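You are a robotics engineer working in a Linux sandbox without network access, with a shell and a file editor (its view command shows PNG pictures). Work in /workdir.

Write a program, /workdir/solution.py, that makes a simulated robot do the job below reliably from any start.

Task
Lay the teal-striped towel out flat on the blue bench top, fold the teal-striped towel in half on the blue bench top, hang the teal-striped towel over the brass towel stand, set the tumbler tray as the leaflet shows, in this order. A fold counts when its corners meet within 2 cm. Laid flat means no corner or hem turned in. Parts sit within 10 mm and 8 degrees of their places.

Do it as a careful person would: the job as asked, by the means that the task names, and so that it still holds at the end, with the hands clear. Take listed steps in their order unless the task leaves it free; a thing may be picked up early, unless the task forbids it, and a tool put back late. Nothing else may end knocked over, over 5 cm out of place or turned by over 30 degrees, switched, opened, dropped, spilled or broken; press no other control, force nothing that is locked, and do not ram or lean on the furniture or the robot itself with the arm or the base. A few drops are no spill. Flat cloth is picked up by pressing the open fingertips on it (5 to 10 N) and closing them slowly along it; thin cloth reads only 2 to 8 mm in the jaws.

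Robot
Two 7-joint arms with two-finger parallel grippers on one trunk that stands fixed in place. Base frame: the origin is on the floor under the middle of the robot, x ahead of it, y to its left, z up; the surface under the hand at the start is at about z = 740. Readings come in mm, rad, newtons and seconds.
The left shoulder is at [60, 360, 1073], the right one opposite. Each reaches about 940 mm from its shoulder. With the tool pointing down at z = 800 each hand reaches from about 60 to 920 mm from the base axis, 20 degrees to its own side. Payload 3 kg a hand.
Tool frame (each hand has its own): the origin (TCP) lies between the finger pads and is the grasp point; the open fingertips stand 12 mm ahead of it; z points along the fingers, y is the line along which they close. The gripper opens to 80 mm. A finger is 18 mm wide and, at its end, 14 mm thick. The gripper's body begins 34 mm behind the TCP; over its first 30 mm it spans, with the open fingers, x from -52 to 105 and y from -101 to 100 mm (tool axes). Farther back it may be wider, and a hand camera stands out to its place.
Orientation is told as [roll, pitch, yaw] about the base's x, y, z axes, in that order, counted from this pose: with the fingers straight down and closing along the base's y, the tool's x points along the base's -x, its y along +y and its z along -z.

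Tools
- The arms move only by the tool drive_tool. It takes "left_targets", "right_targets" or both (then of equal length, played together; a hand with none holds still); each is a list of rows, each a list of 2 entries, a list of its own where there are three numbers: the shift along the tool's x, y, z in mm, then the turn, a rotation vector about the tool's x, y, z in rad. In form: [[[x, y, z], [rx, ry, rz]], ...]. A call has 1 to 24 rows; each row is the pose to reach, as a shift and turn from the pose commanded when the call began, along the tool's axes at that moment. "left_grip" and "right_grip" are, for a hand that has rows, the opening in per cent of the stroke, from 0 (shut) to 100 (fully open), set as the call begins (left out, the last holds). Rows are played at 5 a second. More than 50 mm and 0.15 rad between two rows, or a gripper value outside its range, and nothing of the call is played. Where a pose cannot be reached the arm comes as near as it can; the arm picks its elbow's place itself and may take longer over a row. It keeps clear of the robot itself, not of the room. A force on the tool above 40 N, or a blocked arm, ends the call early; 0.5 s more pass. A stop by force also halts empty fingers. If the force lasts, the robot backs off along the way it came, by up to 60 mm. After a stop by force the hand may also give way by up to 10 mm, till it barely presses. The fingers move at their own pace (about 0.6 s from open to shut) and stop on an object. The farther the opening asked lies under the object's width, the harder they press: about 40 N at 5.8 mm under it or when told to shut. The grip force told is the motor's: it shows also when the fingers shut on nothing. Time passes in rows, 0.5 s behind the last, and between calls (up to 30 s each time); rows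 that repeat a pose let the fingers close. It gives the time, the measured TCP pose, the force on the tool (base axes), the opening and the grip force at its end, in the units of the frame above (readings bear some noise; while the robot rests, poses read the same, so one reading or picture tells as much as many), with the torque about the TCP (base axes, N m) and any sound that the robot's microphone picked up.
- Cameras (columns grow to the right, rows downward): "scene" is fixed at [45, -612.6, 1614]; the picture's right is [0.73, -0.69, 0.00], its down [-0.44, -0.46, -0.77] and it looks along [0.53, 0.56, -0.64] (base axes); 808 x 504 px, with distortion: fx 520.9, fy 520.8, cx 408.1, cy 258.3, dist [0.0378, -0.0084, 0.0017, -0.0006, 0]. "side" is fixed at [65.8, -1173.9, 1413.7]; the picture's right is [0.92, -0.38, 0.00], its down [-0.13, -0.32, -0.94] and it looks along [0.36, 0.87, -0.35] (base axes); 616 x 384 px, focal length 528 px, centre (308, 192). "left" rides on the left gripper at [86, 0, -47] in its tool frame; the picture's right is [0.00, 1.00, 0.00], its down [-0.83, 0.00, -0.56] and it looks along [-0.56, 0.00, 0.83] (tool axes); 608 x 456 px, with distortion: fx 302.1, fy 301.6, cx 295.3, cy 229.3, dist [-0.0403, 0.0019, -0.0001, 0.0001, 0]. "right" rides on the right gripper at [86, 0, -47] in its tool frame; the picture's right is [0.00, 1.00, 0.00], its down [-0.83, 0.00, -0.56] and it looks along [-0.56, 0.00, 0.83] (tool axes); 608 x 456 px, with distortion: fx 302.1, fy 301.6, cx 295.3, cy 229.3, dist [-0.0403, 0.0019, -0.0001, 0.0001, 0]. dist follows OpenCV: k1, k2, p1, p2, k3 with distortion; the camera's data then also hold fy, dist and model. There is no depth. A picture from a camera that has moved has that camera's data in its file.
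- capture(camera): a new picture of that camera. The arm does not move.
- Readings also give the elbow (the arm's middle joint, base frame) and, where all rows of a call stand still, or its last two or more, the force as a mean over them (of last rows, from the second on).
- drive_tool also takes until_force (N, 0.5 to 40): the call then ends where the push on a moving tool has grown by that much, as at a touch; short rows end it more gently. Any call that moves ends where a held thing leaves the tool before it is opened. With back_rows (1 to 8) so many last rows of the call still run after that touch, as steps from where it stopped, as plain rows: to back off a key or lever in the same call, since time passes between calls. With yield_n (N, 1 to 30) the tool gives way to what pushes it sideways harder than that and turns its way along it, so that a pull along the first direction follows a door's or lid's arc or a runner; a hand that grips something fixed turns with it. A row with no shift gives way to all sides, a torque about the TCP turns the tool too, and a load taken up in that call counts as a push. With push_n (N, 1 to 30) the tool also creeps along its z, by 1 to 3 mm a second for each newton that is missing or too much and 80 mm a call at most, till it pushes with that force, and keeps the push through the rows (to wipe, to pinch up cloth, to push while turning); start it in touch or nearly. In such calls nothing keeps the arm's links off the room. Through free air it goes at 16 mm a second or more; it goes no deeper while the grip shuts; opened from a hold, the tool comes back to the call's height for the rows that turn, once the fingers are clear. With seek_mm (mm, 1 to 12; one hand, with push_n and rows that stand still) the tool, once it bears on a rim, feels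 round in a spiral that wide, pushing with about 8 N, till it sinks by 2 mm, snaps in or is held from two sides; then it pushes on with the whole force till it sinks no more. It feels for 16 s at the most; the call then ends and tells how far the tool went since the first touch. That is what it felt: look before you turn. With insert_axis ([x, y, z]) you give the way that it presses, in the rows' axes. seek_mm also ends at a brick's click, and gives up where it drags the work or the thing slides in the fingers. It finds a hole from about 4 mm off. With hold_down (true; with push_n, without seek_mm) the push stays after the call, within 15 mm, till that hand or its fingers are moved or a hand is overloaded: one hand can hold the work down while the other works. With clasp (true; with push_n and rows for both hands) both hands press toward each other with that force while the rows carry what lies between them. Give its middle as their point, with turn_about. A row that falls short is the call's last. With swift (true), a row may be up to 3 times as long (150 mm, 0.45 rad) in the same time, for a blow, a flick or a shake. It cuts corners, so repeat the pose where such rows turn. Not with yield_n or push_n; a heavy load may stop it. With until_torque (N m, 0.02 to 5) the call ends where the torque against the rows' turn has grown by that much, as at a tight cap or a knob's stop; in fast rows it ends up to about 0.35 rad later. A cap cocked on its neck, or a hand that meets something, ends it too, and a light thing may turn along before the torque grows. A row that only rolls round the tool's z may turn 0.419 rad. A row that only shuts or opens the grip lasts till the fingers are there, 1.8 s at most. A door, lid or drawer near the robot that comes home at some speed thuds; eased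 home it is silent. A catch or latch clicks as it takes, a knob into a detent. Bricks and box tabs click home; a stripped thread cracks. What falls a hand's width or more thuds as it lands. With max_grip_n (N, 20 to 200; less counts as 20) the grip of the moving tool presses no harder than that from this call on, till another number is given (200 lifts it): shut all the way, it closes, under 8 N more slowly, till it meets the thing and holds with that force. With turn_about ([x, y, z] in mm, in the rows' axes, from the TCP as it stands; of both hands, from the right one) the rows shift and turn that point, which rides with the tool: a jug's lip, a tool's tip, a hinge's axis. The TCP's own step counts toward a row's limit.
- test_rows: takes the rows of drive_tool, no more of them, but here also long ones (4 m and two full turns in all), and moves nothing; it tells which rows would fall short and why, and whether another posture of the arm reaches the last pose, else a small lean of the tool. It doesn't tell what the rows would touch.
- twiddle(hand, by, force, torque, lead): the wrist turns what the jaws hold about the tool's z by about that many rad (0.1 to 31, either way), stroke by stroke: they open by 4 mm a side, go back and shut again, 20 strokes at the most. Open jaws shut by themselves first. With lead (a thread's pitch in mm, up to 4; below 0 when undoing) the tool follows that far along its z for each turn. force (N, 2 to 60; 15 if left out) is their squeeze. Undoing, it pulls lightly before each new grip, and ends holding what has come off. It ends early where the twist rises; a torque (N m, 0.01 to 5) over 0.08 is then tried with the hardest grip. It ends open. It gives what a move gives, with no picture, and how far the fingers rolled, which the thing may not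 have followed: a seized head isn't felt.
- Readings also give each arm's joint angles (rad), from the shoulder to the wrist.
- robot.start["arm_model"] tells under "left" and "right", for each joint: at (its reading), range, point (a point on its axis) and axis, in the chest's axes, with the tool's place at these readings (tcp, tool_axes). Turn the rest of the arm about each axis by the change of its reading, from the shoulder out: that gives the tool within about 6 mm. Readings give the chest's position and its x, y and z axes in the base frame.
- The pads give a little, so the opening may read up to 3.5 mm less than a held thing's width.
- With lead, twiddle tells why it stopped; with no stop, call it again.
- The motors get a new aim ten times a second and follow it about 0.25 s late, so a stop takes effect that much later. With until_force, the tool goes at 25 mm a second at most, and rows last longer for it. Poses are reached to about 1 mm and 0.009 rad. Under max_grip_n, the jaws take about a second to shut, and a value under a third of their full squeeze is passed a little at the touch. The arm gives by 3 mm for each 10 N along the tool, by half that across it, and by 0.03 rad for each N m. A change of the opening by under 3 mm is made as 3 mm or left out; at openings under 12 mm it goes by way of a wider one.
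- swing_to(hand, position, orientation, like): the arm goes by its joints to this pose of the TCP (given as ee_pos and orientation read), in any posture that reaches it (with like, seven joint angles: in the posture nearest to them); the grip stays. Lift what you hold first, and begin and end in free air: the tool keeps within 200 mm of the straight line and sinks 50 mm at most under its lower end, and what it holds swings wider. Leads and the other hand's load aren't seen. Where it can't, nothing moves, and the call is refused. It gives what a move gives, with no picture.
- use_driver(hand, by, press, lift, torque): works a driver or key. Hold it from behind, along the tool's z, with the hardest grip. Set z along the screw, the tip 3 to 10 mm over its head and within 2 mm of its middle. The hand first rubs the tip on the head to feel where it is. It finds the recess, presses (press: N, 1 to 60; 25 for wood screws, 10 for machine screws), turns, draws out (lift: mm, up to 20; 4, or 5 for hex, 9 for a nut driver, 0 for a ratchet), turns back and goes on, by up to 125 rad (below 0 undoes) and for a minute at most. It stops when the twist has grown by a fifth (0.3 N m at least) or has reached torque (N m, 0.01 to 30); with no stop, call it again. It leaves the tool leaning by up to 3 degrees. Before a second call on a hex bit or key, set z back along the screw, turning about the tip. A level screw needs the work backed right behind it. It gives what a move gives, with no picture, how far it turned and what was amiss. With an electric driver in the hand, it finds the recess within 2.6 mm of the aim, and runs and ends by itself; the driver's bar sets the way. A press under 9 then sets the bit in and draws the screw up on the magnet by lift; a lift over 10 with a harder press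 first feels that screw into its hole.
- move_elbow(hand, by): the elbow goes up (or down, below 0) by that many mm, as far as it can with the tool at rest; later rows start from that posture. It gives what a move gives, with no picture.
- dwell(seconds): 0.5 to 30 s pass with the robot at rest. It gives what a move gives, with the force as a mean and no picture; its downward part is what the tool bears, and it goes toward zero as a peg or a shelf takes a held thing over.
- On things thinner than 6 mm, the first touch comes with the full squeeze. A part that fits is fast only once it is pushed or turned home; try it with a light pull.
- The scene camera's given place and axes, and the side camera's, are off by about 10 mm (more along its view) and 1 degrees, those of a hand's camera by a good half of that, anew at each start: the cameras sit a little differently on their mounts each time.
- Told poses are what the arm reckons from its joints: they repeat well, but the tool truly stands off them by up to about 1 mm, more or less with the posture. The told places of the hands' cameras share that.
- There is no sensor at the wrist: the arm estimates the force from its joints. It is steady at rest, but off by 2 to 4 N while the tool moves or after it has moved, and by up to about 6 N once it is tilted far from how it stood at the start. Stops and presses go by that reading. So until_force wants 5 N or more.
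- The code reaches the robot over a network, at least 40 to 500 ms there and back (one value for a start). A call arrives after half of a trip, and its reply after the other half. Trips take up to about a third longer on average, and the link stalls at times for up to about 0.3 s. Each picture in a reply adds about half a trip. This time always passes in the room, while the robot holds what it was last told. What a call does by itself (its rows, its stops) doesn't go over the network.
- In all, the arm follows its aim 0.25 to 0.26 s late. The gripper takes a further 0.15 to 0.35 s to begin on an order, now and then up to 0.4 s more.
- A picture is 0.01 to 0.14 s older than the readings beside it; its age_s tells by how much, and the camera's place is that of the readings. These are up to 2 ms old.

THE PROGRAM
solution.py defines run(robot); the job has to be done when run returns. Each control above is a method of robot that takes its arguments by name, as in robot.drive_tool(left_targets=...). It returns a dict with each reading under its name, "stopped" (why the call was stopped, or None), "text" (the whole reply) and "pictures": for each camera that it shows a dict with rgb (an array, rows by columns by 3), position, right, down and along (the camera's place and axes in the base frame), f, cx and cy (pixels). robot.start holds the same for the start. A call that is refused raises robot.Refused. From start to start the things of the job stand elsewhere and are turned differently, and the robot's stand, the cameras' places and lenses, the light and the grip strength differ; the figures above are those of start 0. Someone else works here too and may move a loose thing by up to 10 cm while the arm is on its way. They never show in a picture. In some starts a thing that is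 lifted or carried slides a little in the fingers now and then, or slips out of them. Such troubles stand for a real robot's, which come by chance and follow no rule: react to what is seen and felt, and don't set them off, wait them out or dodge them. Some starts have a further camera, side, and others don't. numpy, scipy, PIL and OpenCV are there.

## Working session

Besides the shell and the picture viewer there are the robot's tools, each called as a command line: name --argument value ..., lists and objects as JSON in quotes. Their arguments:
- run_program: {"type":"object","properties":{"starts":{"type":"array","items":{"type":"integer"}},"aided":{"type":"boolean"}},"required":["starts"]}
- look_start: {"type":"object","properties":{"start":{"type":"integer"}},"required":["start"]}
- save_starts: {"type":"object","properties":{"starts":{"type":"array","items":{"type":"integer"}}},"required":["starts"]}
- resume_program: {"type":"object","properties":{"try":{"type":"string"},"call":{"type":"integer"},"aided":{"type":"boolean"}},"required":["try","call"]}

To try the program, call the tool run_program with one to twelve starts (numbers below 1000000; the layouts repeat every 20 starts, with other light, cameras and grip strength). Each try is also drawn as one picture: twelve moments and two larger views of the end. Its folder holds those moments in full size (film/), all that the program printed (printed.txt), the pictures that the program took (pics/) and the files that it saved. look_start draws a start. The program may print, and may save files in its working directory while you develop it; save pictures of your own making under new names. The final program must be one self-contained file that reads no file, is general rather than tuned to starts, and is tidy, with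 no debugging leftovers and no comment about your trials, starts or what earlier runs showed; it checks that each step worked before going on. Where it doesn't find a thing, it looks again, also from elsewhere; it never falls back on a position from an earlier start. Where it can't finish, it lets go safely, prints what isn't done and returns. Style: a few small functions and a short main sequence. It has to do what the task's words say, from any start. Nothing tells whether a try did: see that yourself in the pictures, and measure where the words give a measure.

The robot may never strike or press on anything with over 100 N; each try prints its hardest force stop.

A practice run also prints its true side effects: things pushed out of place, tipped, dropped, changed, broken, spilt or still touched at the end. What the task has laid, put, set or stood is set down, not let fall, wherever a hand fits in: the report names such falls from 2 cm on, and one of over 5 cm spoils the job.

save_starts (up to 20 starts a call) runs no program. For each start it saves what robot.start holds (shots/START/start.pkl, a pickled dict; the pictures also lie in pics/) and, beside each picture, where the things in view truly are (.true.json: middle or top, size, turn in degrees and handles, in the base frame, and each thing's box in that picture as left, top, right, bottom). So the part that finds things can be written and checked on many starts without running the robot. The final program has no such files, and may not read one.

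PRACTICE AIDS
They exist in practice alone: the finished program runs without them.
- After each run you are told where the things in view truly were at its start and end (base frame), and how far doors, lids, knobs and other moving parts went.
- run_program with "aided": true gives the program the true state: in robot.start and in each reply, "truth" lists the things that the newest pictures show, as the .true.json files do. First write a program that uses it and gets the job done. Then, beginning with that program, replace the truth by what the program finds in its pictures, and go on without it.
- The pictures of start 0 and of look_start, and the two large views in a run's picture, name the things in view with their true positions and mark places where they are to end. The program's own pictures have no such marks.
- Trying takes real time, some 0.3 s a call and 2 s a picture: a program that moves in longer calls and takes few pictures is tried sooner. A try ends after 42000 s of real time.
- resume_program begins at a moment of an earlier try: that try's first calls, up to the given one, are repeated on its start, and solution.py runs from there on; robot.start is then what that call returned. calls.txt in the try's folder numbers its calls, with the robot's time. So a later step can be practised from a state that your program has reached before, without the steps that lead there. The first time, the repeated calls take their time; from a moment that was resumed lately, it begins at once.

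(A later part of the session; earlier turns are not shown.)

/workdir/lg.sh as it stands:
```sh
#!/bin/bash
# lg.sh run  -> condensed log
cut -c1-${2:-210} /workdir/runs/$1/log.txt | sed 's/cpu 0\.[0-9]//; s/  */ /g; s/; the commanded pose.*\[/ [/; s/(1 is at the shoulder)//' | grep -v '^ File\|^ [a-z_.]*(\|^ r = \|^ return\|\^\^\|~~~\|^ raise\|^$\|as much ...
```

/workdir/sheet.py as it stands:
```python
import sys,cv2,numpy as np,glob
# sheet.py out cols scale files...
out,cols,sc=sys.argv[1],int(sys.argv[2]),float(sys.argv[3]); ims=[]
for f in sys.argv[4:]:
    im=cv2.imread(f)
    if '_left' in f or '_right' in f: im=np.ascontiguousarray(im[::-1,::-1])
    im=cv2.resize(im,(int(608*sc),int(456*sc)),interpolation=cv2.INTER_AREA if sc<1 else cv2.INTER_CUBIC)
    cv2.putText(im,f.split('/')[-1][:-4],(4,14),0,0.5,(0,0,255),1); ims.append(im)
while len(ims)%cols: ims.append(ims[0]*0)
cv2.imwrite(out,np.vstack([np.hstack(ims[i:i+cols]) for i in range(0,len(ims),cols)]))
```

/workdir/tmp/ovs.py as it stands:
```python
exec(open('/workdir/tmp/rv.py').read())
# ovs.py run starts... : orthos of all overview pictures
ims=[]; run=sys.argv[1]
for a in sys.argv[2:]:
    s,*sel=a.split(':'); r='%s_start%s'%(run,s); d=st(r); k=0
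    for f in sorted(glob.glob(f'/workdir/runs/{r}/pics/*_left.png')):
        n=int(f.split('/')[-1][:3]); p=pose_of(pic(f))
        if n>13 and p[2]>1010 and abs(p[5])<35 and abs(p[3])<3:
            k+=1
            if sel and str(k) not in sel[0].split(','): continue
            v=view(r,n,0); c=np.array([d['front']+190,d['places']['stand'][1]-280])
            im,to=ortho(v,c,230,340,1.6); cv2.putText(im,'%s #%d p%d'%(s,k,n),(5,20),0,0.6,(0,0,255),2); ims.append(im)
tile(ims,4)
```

run_program --starts '[3,12,6]'

```text
start 3: the program ran to its end; ended at 137 s after 93 calls; force stops 0; side effects: none; picture: runs/045_start3/film.png
truly, at the start (base frame, mm): teal-striped towel middle [614.0, 87.0, 760.0], its own corners [[484.0, 23.0, 743.0], [598.0, 62.0, 743.0], [721.0, 75.0, 762.0], [536.0, 245.0, 744.0]], 33% lying open; blue bench top top [815.0, 20.0, 740.0], turned -90.0 degrees; tumbler tray middle [548.0, -314.0, 744.0], turned 85.0 degrees; round mat middle [838.0, -199.0, 784.0], turned -18.0 degrees; tooth glass middle [678.0, -288.0, 783.0], turned -87.0 degrees; round mat middle [824.0, -241.0, 784.0], turned -18.0 degrees; tooth glass middle [719.0, -385.0, 783.0], turned -122.0 degrees
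truly, at the end (base frame, mm): teal-striped towel middle [659.0, 63.0, 771.0], its own corners [[653.0, 107.0, 742.0], [609.0, 60.0, 743.0], [583.0, 96.0, 767.0], [686.0, 5.0, 778.0]], 15% lying open; blue bench top top [815.0, 20.0, 740.0], turned -90.0 degrees; tumbler tray middle [548.0, -314.0, 744.0], turned 85.0 degrees; round mat middle [838.0, -199.0, 784.0], turned -18.0 degrees; tooth glass middle [678.0, -288.0, 783.0], turned -87.0 degrees; round mat middle [824.0, -241.0, 784.0], turned -18.0 degrees; tooth glass middle [719.0, -385.0, 783.0], turned -122.0 degrees
[101.0] SETBACK an arm did not reach its pose flat_step>unravel>trail>move
[128.2] SETBACK the fingers did not catch the towel flat_step>unravel>pinch
The job is done.

start 12: the program ran to its end; ended at 185 s after 127 calls; force stops 0; side effects: none; picture: runs/045_start12/film.png
truly, at the start (base frame, mm): 
truly, at the end (base frame, mm): 
The job is done.

start 6: the program ran to its end; ended at 380 s after 241 calls; force stops 0; side effects: none; picture: runs/045_start6/film.png
truly, at the start (base frame, mm): 
truly, at the end (base frame, mm): 
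[188.1] SETBACK there is no room to look at the towel flat_step>take_near_edge>bare_right_corner>peek>go>choose
The job is done.
```

```bash
cd /workdir && for s in 3 12 6; do echo == $s; ./lg.sh 045_start$s 170 | grep -v "no reach\|carry\|teal\|Traceb\|^ if\|^ cell\|run_path\|joints"; done; grep -h "joints\|relaxed" runs/045_*/log.txt | awk '{k=$0; sub(/^\[[^]]*\] /,"",k); print k}' | sort | uniq | head -30
```

```text
== 3
[ 10.9] CHECKPOINT survey
[ 21.2] flat [0.89, 0.8, 0.5, 0.49] [316. 313. 313. 316.] [551. 226. 510. 28. 551. 221. 501. 38.]
[ 21.2] plan_flat [646. 96. 0.] L [ 602. 101. 1135. -0. 9. 0.] 0.0 R [ 420. -449. 1120. -0. 0. 32.] 80.2 
[ 21.2] ends [array([504., 25., 335.]), array([548., 229., 305.]), array([692., 143., 222.]), array([554., 6., 74.])]
 locate striped [504. 25. 335.] 30 -> [511.4 26.5 356.6] 1.00
 locate striped [511. 26. 357.] 30 -> [512.6 26.6 373. ] 1.00
 locate striped [513. 27. 373.] 30 -> [510.4 28.5 355.9] 1.00
 locate striped [510. 29. 356.] 30 -> [508.8 29. 370.8] 1.00
[ 44.0] pinch left L [510. 29. 755. -0. -0. 11.] 6.8 R [ 420. -449. 1120. -0. 0. 32.] 80.2 
[ 62.3] trail left L [647. 260. 840. 0. -0. -90.] 6.1 R [ 419. -450. 1120. 0. -0. 33.] 80.2 
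[ 69.2] release L [625. 260. 807. -0. -0. -90.] 44.1 R [ 420. -450. 1120. 0. -0. 33.] 80.2 
[ 69.2] lay_down L [625. 260. 807. -0. -0. -90.] 44.1 R [ 420. -450. 1120. 0. -0. 33.] 80.2 
 locate striped [646. -9. 90.] 150 -> [688.8 -61.2 122.4] 1.00
 locate striped [689. -61. 122.] 30 -> [685.3 -62.7 131.9] 1.00
[ 92.7] pinch right L [ 420. 449. 1121. 0. 0. -33.] 80.2 R [686. -62. 759. -0. 0. 132.] 7.2 
[101.0] SETBACK an arm did not reach its pose flat_step>unravel>trail>move
[117.0] flat [0.47, 0.61, 0.49, 0.76] [422. 395. 395. 422.] [714. 88. 602. 88. 717. 84. 722. 1.]
[117.0] plan_flat [646. 96. 0.] L [ 649. 100. 1139. 0. 16. 0.] 0.0 R [ 421. -450. 1121. -0. 0. 33.] 80.2 
[117.0] ends [array([601., 82., -13.]), array([618., 133., 293.]), array([675., -14., 98.]), array([722., 79., 211.])]
 locate striped [601. 82. -13.] 30 -> [610.2 100.8 1.9] 1.00
 locate striped [610. 101. 2.] 30 -> [616.1 64.5 29.1] 1.00
 locate striped [616. 65. 29.] 30 -> [613.9 99.2 7.9] 0.94
 locate striped [614. 99. 8.] 30 -> [619.8 61.5 31.6] 1.00
[128.2] SETBACK the fingers did not catch the towel flat_step>unravel>pinch
[128.2] lay_down L [614. 99. 857. 0. 0. 8.] 43.7 R [ 421. -450. 1121. -0. 0. 33.] 80.2 
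== 12
[ 8.2] CHECKPOINT survey
[ 16.2] flat [0.87, 0.74, 0.46, 0.46] [297. 306. 306. 297.] [447. 192. 519. -8. 547. 195. 513. -11.]
[ 16.2] plan_flat [486. 143. 0.] L [ 452. 148. 1134. -0. 9. 0.] 0.0 R [ 420. -450. 1119. 0. -0. 33.] 80.0 
[ 16.2] ends [array([445., 199., 9.]), array([589., 196., 240.]), array([559., -2., 113.]), array([513., -4., 89.])]
 locate striped [445. 199. 9.] 30 -> [447.4 195.6 -20.4] 1.00
 locate striped [447. 196. -20.] 30 -> [444.5 199.8 -13.8] 1.00
[ 26.5] pinch left L [445. 199. 756. -0. 0. -14.] 2.8 R [ 420. -450. 1119. 0. -0. 33.] 80.0 
[ 42.6] trail left L [497. 310. 840. 0. 0. -90.] 2.6 R [ 420. -450. 1120. -0. 0. 32.] 80.0 
[ 48.4] release L [474. 308. 808. 0. 0. -89.] 43.8 R [ 420. -450. 1120. -0. 0. 32.] 80.0 
[ 48.4] lay_down L [474. 308. 808. 0. 0. -89.] 43.8 R [ 420. -450. 1120. -0. 0. 32.] 80.0 
 locate striped [496. 38. 90.] 150 -> [453.5 -21.9 96.6] 0.99
 locate striped [454. -22. 97.] 30 -> [450.8 -18.9 95.2] 1.00
[ 63.9] pinch right L [ 422. 450. 1120. 0. 0. -33.] 79.8 R [452. -18. 756. 0. -0. 95.] 3.7 
[ 78.9] trail right L [ 420. 450. 1120. 0. 0. -33.] 79.8 R [496. -11. 839. -0. -0. 90.] 3.6 
 locate striped [496. 258. -90.] 150 -> [527.5 232. -80.5] 1.00
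 locate striped [527. 232. -80.] 30 -> [518.3 234.5 -88.5] 1.00
[ 88.9] pinch left L [520. 234. 762. 0. 0. -89.] 6.0 R [496. -11. 839. -0. -0. 90.] 3.6 
[108.2] spread L [383. 363. 772. 1. 32. -90.] 5.6 R [384. -74. 773. -0. -0. 90.] 3.6 
[111.5] release L [362. 363. 807. 1. 32. -90.] 43.6 R [384. -76. 773. -0. -0. 90.] 3.6 
 locate striped [ 606. 203. -102.] 140 -> [ 590.7 297. -113.5] 0.99
 locate striped [ 591. 297. -113.] 30 -> [ 589.2 295.9 -113.4] 1.00
[123.9] pinch left L [ 589. 296. 756. 0. 0. -114.] 3.5 R [384. -75. 773. -0. -0. 90.] 3.6 
[136.7] spread L [383. 362. 774. 0. 31. -90.] 3.2 R [383. -74. 774. -0. 0. 90.] 3.6 
[139.0] release L [360. 362. 808. 0. 31. -90.] 44.3 R [361. -75. 809. -0. 0. 90.] 43.6 
[146.2] flat [0.93, 0.77, 0.87, 0.86] [36. 61. 36. 61.] [384. 378. 383. -62. 605. 368. 580. -71.]
[146.2] blunt [10. 13. 3. 3.]
[157.6] slide right L [ 444. 143. 1134. 0. 9. 0.] 0.0 R [431. 7. 852. 0. 0. 65.] 0.0 
[157.6] untuck L [ 444. 143. 1134. 0. 9. 0.] 0.0 R [431. 7. 852. 0. 0. 65.] 0.0 
[161.7] flat [0.92, 0.91, 0.86, 0.83] [37. 38. 37. 38.] [383. 378. 367. -60. 605. 367. 586. -68.]
[161.7] blunt [9. 9. 3. 2.]
[170.4] slide right L [ 444. 152. 1133. -0. 9. 0.] 0.0 R [331. -60. 853. 0. 0. 65.] 0.0 
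[170.4] smooth right L [ 444. 152. 1133. -0. 9. 0.] 0.0 R [331. -60. 853. 0. 0. 65.] 0.0 
[174.4] flat [0.93, 0.81, 0.86, 0.87] [34. 36. 34. 36.] [384. 378. 332. -56. 607. 358. 553. -79.]
[174.4] blunt [10. 9. 3. 0.]
[182.5] slide right L [ 442. 154. 1134. -0. 9. 0.] 0.0 R [330. -51. 854. 0. 0. 65.] 0.0 
[182.5] smooth right L [ 442. 154. 1134. -0. 9. 0.] 0.0 R [330. -51. 854. 0. 0. 65.] 0.0 
== 6
[ 8.9] CHECKPOINT survey
[ 17.1] flat [0.83, 0.6, 0.42, 0.42] [309. 303. 303. 309.] [ 331. 81. 296. -124. 345. 78. 279. -114.]
[ 17.1] plan_flat [396. -28. 0.] L [ 352. -48. 1134. 0. 9. 0.] 0.0 R [ 420. -449. 1120. -0. 0. 32.] 80.1 
[ 17.1] ends [array([ 292., -131., -3.]), array([334., 87., 347.]), array([457., 15., 238.]), array([316., 15., 342.])]
 locate striped [ 292. -131. -3.] 30 -> [ 298.5 -127.6 -9. ] 0.98
[ 26.0] pinch left L [ 299. -128. 756. 0. 0. -9.] 4.2 R [ 420. -449. 1120. -0. 0. 32.] 80.1 
[ 42.4] trail left L [396. 113. 841. 0. -0. -90.] 3.8 R [ 420. -450. 1120. -0. 0. 32.] 80.1 
[ 48.2] release L [375. 114. 808. 0. 0. -90.] 44.1 R [ 420. -450. 1120. -0. 0. 32.] 80.1 
[ 48.2] lay_down L [375. 114. 808. 0. 0. -90.] 44.1 R [ 420. -450. 1120. -0. 0. 32.] 80.1 
 locate striped [ 396. -158. 90.] 150 -> [ 480.9 -162.1 129.8] 1.00
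 locate striped [ 481. -162. 130.] 30 -> [ 475.1 -161.7 126.6] 1.00
[ 64.1] pinch right L [ 418. 450. 1119. -0. 0. -32.] 80.1 R [ 477. -161. 758. -1. -0. 127.] 4.5 
[ 79.2] trail right L [ 420. 450. 1120. 0. 0. -32.] 80.1 R [ 397. -207. 840. -0. -0. 90.] 4.2 
 locate striped [396. 62. -90.] 150 -> [ 420.4 81.4 -128.4] 0.98
 locate striped [ 420. 81. -128.] 30 -> [ 414.6 85.1 -153.9] 1.00
 locate striped [ 415. 85. -154.] 30 -> [ 413.7 85.8 -154.6] 1.00
[ 93.7] pinch left L [ 414. 85. 756. 0. 0. -155.] 4.5 R [ 396. -207. 840. -0. -0. 90.] 4.2 
[113.5] spread L [293. 192. 771. 0. 45. -90.] 4.2 R [ 352. -297. 872. 0. 26. 90.] 4.2 
[116.0] release L [272. 192. 806. 0. 45. -90.] 44.4 R [ 352. -296. 872. 0. 26. 90.] 4.2 
 locate striped [ 516. 32. -102.] 140 -> [ 464.5 40.8 -115.7] 0.96
 locate striped [ 465. 41. -116.] 30 -> [ 463.9 40.1 -117.5] 1.00
[131.2] pinch left L [ 464. 39. 756. 0. 0. -118.] 7.0 R [ 352. -296. 872. 0. 26. 90.] 4.2 
[145.2] spread L [295. 182. 771. 0. 41. -90.] 4.2 R [ 293. -236. 773. 0. 24. 90.] 4.2 
[147.8] release L [272. 182. 807. 0. 41. -90.] 44.1 R [ 272. -237. 808. 0. 24. 90.] 44.1 
[157.4] relaxed left [0.1, -0.2, 0.7, 2.1, 0.3, 1.4, 0.7]
[157.4] flat [0.93, 0.79, 0.71, 0.6] [271. 26. 182. 271.] [ 281. 168. 293. -266. 471. 190. 379. -50.]
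[157.4] plan_flat [396. -28. 0.] L [ 352. -28. 1134. 0. 10. 0.] 0.0 R [ 420. -450. 1120. 0. -0. 33.] 80.1 
 locate striped [ 396. 72. -102.] 240 -> [281.4 172.1 -83. ] 0.83
 locate striped [ 396. -128. 78.] 240 -> [ 293.1 -265.8 100.4] 0.85
 locate striped [281. 172. -83.] 30 -> [282.2 155.5 -86.3] 0.99
 locate striped [282. 156. -86.] 30 -> [282.4 152.1 -91.6] 0.99
[170.4] pinch left L [283. 146. 758. 0. 20. -92.] 5.2 R [ 420. -450. 1120. 0. -0. 33.] 80.1 
 locate striped [ 293. -226. 78.] 160 -> [ 292.2 -256.2 89.6] 0.75
[184.0] slide right L [340. 117. 829. -0. 0. -90.] 5.2 R [ 227. -202. 845. 0. 30. 90.] 0.0 
[188.1] SETBACK there is no room to look at the towel flat_step>take_near_edge>bare_right_corner>peek>go>choose
 view = peek(cell, "right", spot)
 way = choose(ways, lambda way: self.clearance(hand, between(way, 25), opening, without),
 usable, what, enough)
[193.8] release L [319. 117. 806. -0. 0. -90.] 44.1 R [ 420. -450. 1120. 0. 0. 32.] 0.0 
[193.8] lay_down L [319. 117. 806. -0. 0. -90.] 44.1 R [ 420. -450. 1120. 0. 0. 32.] 0.0 
[204.6] relaxed left [-0.0, -0.0, 0.8, 1.9, 0.2, 1.5, 0.7]
[204.6] flat [0.7, 0.76, 0.71, 0.64] [297. 26. 180. 297.] [ 306. 152. 249. -259. 468. 190. 372. -51.]
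[204.6] plan_flat [396. -28. 0.] L [ 401. -27. 1137. -0. 16. 0.] 0.0 R [ 420. -450. 1120. -0. -0. 33.] 79.8 
[204.6] ends [array([369., -52., 153.]), array([475., 197., 194.]), array([308., 163., 327.]), array([ 249., -264., 35.])]
 locate striped [369. -52. 153.] 30 -> [371.2 -34.9 153.9] 0.96
 locate striped [371. -35. 154.] 30 -> [367.6 -54.4 176.6] 1.00
 locate striped [368. -54. 177.] 30 -> [367.1 -56.2 175.9] 1.00
[227.1] pinch left L [ 367. -58. 760. 0. 0. -184.] 7.0 R [ 420. -450. 1120. -0. -0. 33.] 79.8 
[243.8] trail left L [397. 112. 840. 0. -0. -90.] 3.1 R [ 420. -450. 1120. -0. -0. 33.] 79.8 
[249.7] release L [374. 112. 808. 0. -0. -90.] 44.1 R [ 420. -450. 1120. -0. -0. 32.] 79.8 
[249.7] lay_down L [374. 112. 808. 0. -0. -90.] 44.1 R [ 420. -450. 1120. -0. -0. 32.] 79.8 
[257.6] relaxed left [0.3, -0.7, -0.5, 2.5, -0.3, 1.3, -0.5]
 locate striped [ 396. -158. 90.] 150 -> [ 300. -153. 59.7] 0.97
 locate striped [ 300. -153. 60.] 30 -> [ 296.4 -156.3 42.2] 1.00
 locate striped [ 296. -156. 42.] 30 -> [ 303.1 -161.1 43.9] 1.00
[275.1] pinch right L [ 420. 450. 1120. -0. -0. -32.] 80.1 R [ 304. -161. 758. 0. -0. 44.] 7.3 
[290.5] trail right L [ 420. 450. 1120. -0. -0. -32.] 80.1 R [ 396. -206. 838. 0. -0. 90.] 4.5 
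 locate striped [396. 62. -90.] 150 -> [374.9 66.7 -47.8] 0.97
 locate striped [375. 67. -48.] 30 -> [381.4 67. -47.1] 0.99
[307.3] pinch left L [382. 66. 756. 0. -0. -47.] 5.9 R [ 396. -206. 838. 0. -0. 90.] 4.5 
[327.0] spread L [293. 192. 772. 1. 45. -90.] 2.4 R [ 355. -298. 871. -1. 26. 90.] 4.5 
[329.5] release L [271. 192. 807. 0. 45. -90.] 44.4 R [ 355. -299. 871. -1. 26. 90.] 4.2 
 locate striped [ 516. 32. -102.] 140 -> [467.3 14.1 -94.6] 0.95
 locate striped [467. 14. -95.] 30 -> [ 469.2 14.4 -100.1] 0.99
[342.3] pinch left L [ 470. 14. 756. -0. -0. -100.] 4.2 R [ 354. -299. 871. -1. 26. 90.] 4.2 
[356.6] spread L [296. 190. 773. 1. 45. -89.] 4.2 R [ 295. -245. 774. -0. 25. 90.] 4.2 
[359.2] release L [274. 190. 809. 1. 45. -89.] 44.1 R [ 273. -246. 808. -0. 25. 90.] 44.4 
[363.9] relaxed right [0.4, -0.7, -0.5, 2.5, -0.3, 1.3, -0.5]
[367.8] flat [0.68, 0.89, 0.82, 0.83] [29. 88. 33. 88.] [ 256. 164. 296. -279. 485. 159. 465. -279.]
[367.8] blunt [8. 5. 3. 3.]
[377.0] slide right L [ 401. -28. 1136. 0. 16. 0.] 0.0 R [ 259. -223. 844. 0. 30. 90.] 0.0 
[377.0] smooth right L [ 401. -28. 1136. 0. 16. 0.] 0.0 R [ 259. -223. 844. 0. 30. 90.] 0.0 
joints left [-0.3, -0.0, 1.1, 1.9, 0.2, 1.5, 0.7]
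joints left [-0.3, -0.4, 1.1, 2.1, 0.4, 1.4, 0.6]
joints left [-0.9, -0.7, 0.6, 2.5, 0.4, 1.3, -1.2]
joints left [0.1, -0.6, -0.3, 2.5, -0.2, 1.2, -0.7]
joints left [0.2, -0.6, -0.3, 2.5, -0.2, 1.2, -0.6]
joints left [0.2, -0.6, -0.4, 2.5, -0.2, 1.2, -0.6]
joints left [0.2, -0.6, -0.4, 2.5, -0.3, 1.2, -0.6]
joints left [0.3, -0.3, 0.1, 2.2, 0.1, 1.4, 0.4]
joints left [0.3, -0.7, -0.5, 2.5, -0.3, 1.3, -0.5]
joints left [0.3, -0.7, -0.5, 2.5, -0.3, 1.3, -0.6]
joints left [0.4, -0.3, 0.1, 2.2, 0.1, 1.4, 0.4]
joints left [0.4, 0.2, 0.0, 1.6, 0.1, 1.5, 0.4]
joints left [0.4, 0.5, -0.0, 1.2, 0.1, 1.7, 0.4]
joints left [0.6, -0.0, 0.2, 1.9, 0.2, 1.5, 0.7]
joints left [0.6, -0.1, 0.2, 2.0, 0.2, 1.3, 0.8]
joints right [-0.0, -0.6, -0.2, 2.5, -0.1, 1.2, -0.7]
joints right [-0.1, -0.6, -0.2, 2.5, -0.1, 1.2, -0.7]
joints right [-0.2, -0.6, -0.0, 2.5, -0.0, 1.2, -0.8]
joints right [-0.2, -0.6, -0.1, 2.5, -0.0, 1.2, -0.8]
joints right [-0.3, -0.6, 0.0, 2.5, 0.0, 1.2, -0.8]
joints right [0.3, -0.7, -0.5, 2.5, -0.3, 1.3, -0.5]
joints right [0.5, -0.7, -0.6, 2.5, -0.4, 1.3, -0.4]
relaxed left [-0.0, -0.0, 0.8, 1.9, 0.2, 1.5, 0.7]
relaxed left [0.1, -0.2, 0.7, 2.1, 0.3, 1.4, 0.7]
relaxed left [0.3, -0.7, -0.5, 2.5, -0.3, 1.3, -0.5]
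relaxed right [0.4, -0.7, -0.5, 2.5, -0.3, 1.3, -0.5]
```

```bash
cd /workdir && python3 tmp/ovs.py 045 12 6; ./lg.sh 045_start3 260 | grep -B3 -A8 "101.0\] SETB" | cut -c1-250
```

```text
 locate striped [689. -61. 122.] 30 -> [685.3 -62.7 131.9] 1.00
[ 92.7] pinch right L [ 420. 449. 1121. 0. 0. -33.] 80.2 R [686. -62. 759. -0. 0. 132.] 7.2 
[ 95.0] joints left [0.2, -0.6, -0.4, 2.5, -0.2, 1.2, -0.6]
[101.0] SETBACK an arm did not reach its pose flat_step>unravel>trail>move
[101.0] Traceback (most recent call last):
 if flat_step(cell): break
<run_path>.OutOfReach: an arm did not reach its pose
[103.8] joints left [0.2, -0.6, -0.4, 2.5, -0.2, 1.2, -0.6]
[113.9] joints right [-0.2, -0.6, -0.0, 2.5, -0.0, 1.2, -0.8]
[117.0] joints left [0.4, 0.5, -0.0, 1.2, 0.1, 1.7, 0.4]
 locate teal [ 646. 201. -102.] 240 -> [ 714.1 88.1 -127.4] 0.47
 locate teal [ 646. 201. -102.] 240 -> [ 714.4 88.1 -127. ] 0.47
```

View /workdir/tmp/s.png

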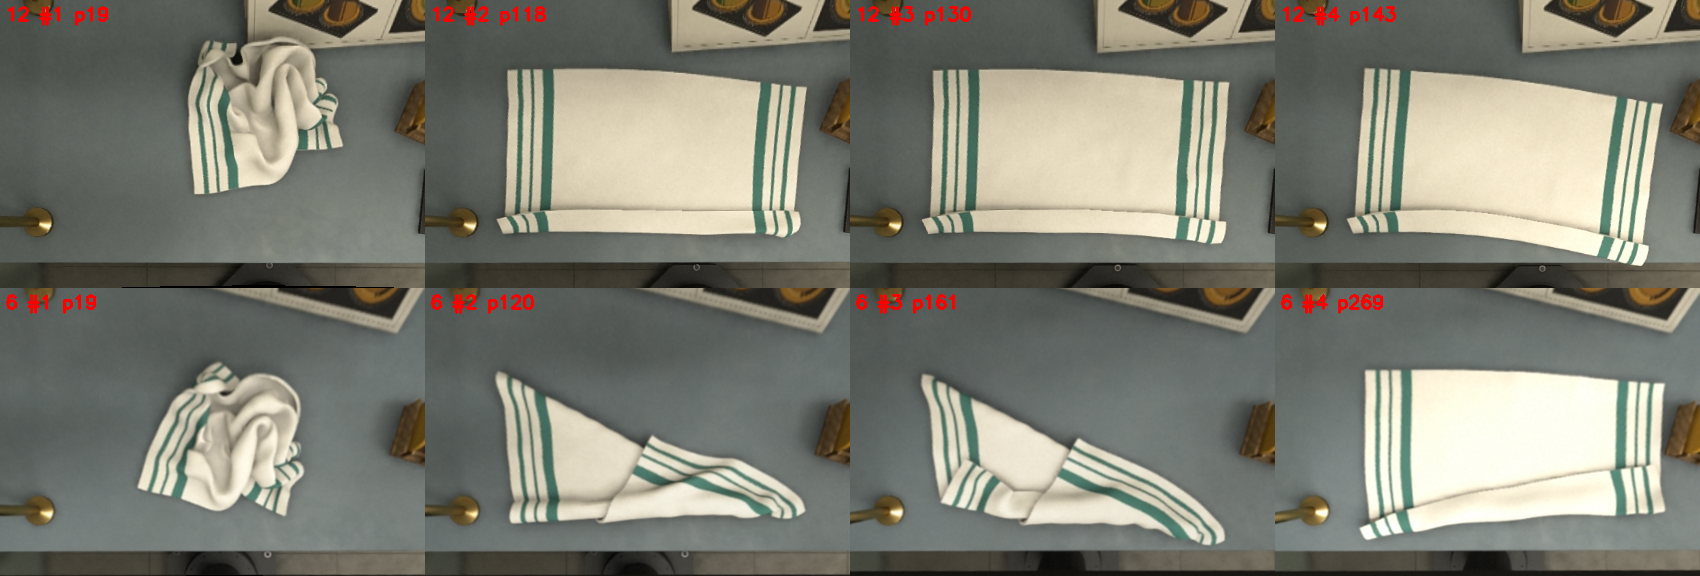

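```bash
cd /workdir && P=runs/045_start12/pics; ls $P | grep png | tr '\n' ' '; ls runs/045_start6/pics | grep png | head -40 | tr '\n' ' '; grep carry runs/045_start12/log.txt runs/045_start6/log.txt | cut -d: -f2 | sed 's/  */ /g' | cut -c1-120 | head -12
```

```text
000_left.png 000_right.png 000_scene.png 000_side.png 001_left.png 002_right.png 004_left.png 005_right.png 007_left.png 008_right.png 011_left.png 012_right.png 013_side.png 019_left.png 024_left.png 027_left.png 041_side.png 051_right.png 055_right.png 069_side.png 072_left.png 075_left.png 089_side.png 094_left.png 098_left.png 110_side.png 118_left.png 130_left.png 143_left.png 000_left.png 000_right.png 000_scene.png 000_side.png 001_left.png 002_right.png 004_left.png 005_right.png 008_left.png 009_right.png 011_left.png 012_right.png 013_side.png 019_left.png 024_left.png 038_side.png 048_right.png 052_right.png 066_side.png 069_left.png 073_left.png 076_left.png 090_side.png 095_left.png 099_left.png 110_side.png 120_left.png 124_left.png 127_left.png 137_right.png 147_side.png 148_left.png 149_right.png 161_left.png 176_left.png 179_left.png 182_left.png 195_side.png 205_right.png 209_right.png [ 92.3] carry False L [ 586. 270. 1116. -0. -0. -90.] 5.8 R [ 587. 19. 1120. -0. 0. 90.] 3.6 cpu 0.0
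[101.1] carry True L [ 587. 354. 1121. 0. -0. -90.] 5.8 R [ 641. -116. 1213. 0. -1. 90.] 3.6 cpu 0.0
[103.5] carry False L [ 670. 364. 1028. 19. 32. -90.] 5.8 R [ 672. -81. 1029. -20. 1. 89.] 3.6 cpu 0.0
[108.2] carry False L [383. 363. 772. 1. 32. -90.] 5.6 R [384. -74. 773. -0. -0. 90.] 3.6 cpu 0.0
[127.8] carry False L [ 586. 337. 1117. 0. 0. -90.] 3.4 R [ 587. -52. 1119. -0. 0. 90.] 3.6 cpu 0.0
[129.6] carry False L [ 586. 364. 1119. -0. -0. -90.] 3.4 R [ 585. -77. 1120. 0. 0. 90.] 3.6 cpu 0.0
[131.9] carry False L [ 671. 360. 1030. 20. 31. -90.] 3.2 R [ 671. -75. 1030. -20. -0. 90.] 3.6 cpu 0.0
[136.7] carry False L [383. 362. 774. 0. 31. -90.] 3.2 R [383. -74. 774. -0. 0. 90.] 3.6 cpu 0.0
[ 97.8] carry False L [ 496. 117. 1117. -0. 0. -90.] 4.2 R [ 496. -174. 1119. 0. -0. 90.] 4.2 cpu 0.0
[106.0] carry False L [ 496. 193. 1120. -0. 0. -90.] 4.2 R [ 556. -299. 1220. 0. 0. 90.] 4.2 cpu 0.0
[108.8] carry False L [ 581. 191. 1030. 20. 45. -90.] 4.2 R [ 642. -297. 1131. -20. 26. 90.] 4.2 cpu 0.0
[113.5] carry False L [293. 192. 771. 0. 45. -90.] 4.2 R [ 352. -297. 872. 0. 26. 90.] 4.2 cpu 0.0
```

```bash
cd /workdir && P=runs/045_start12/pics; Q=runs/045_start6/pics; python3 sheet.py tmp/s.png 4 0.62 $P/051_right.png $P/055_right.png $P/072_left.png $P/075_left.png $P/094_left.png $P/110_side.png $Q/048_right.png $Q/052_right.png $Q/069_left.png $Q/076_left.png $Q/095_left.png $Q/110_side.png
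```

```text
(no output)
```

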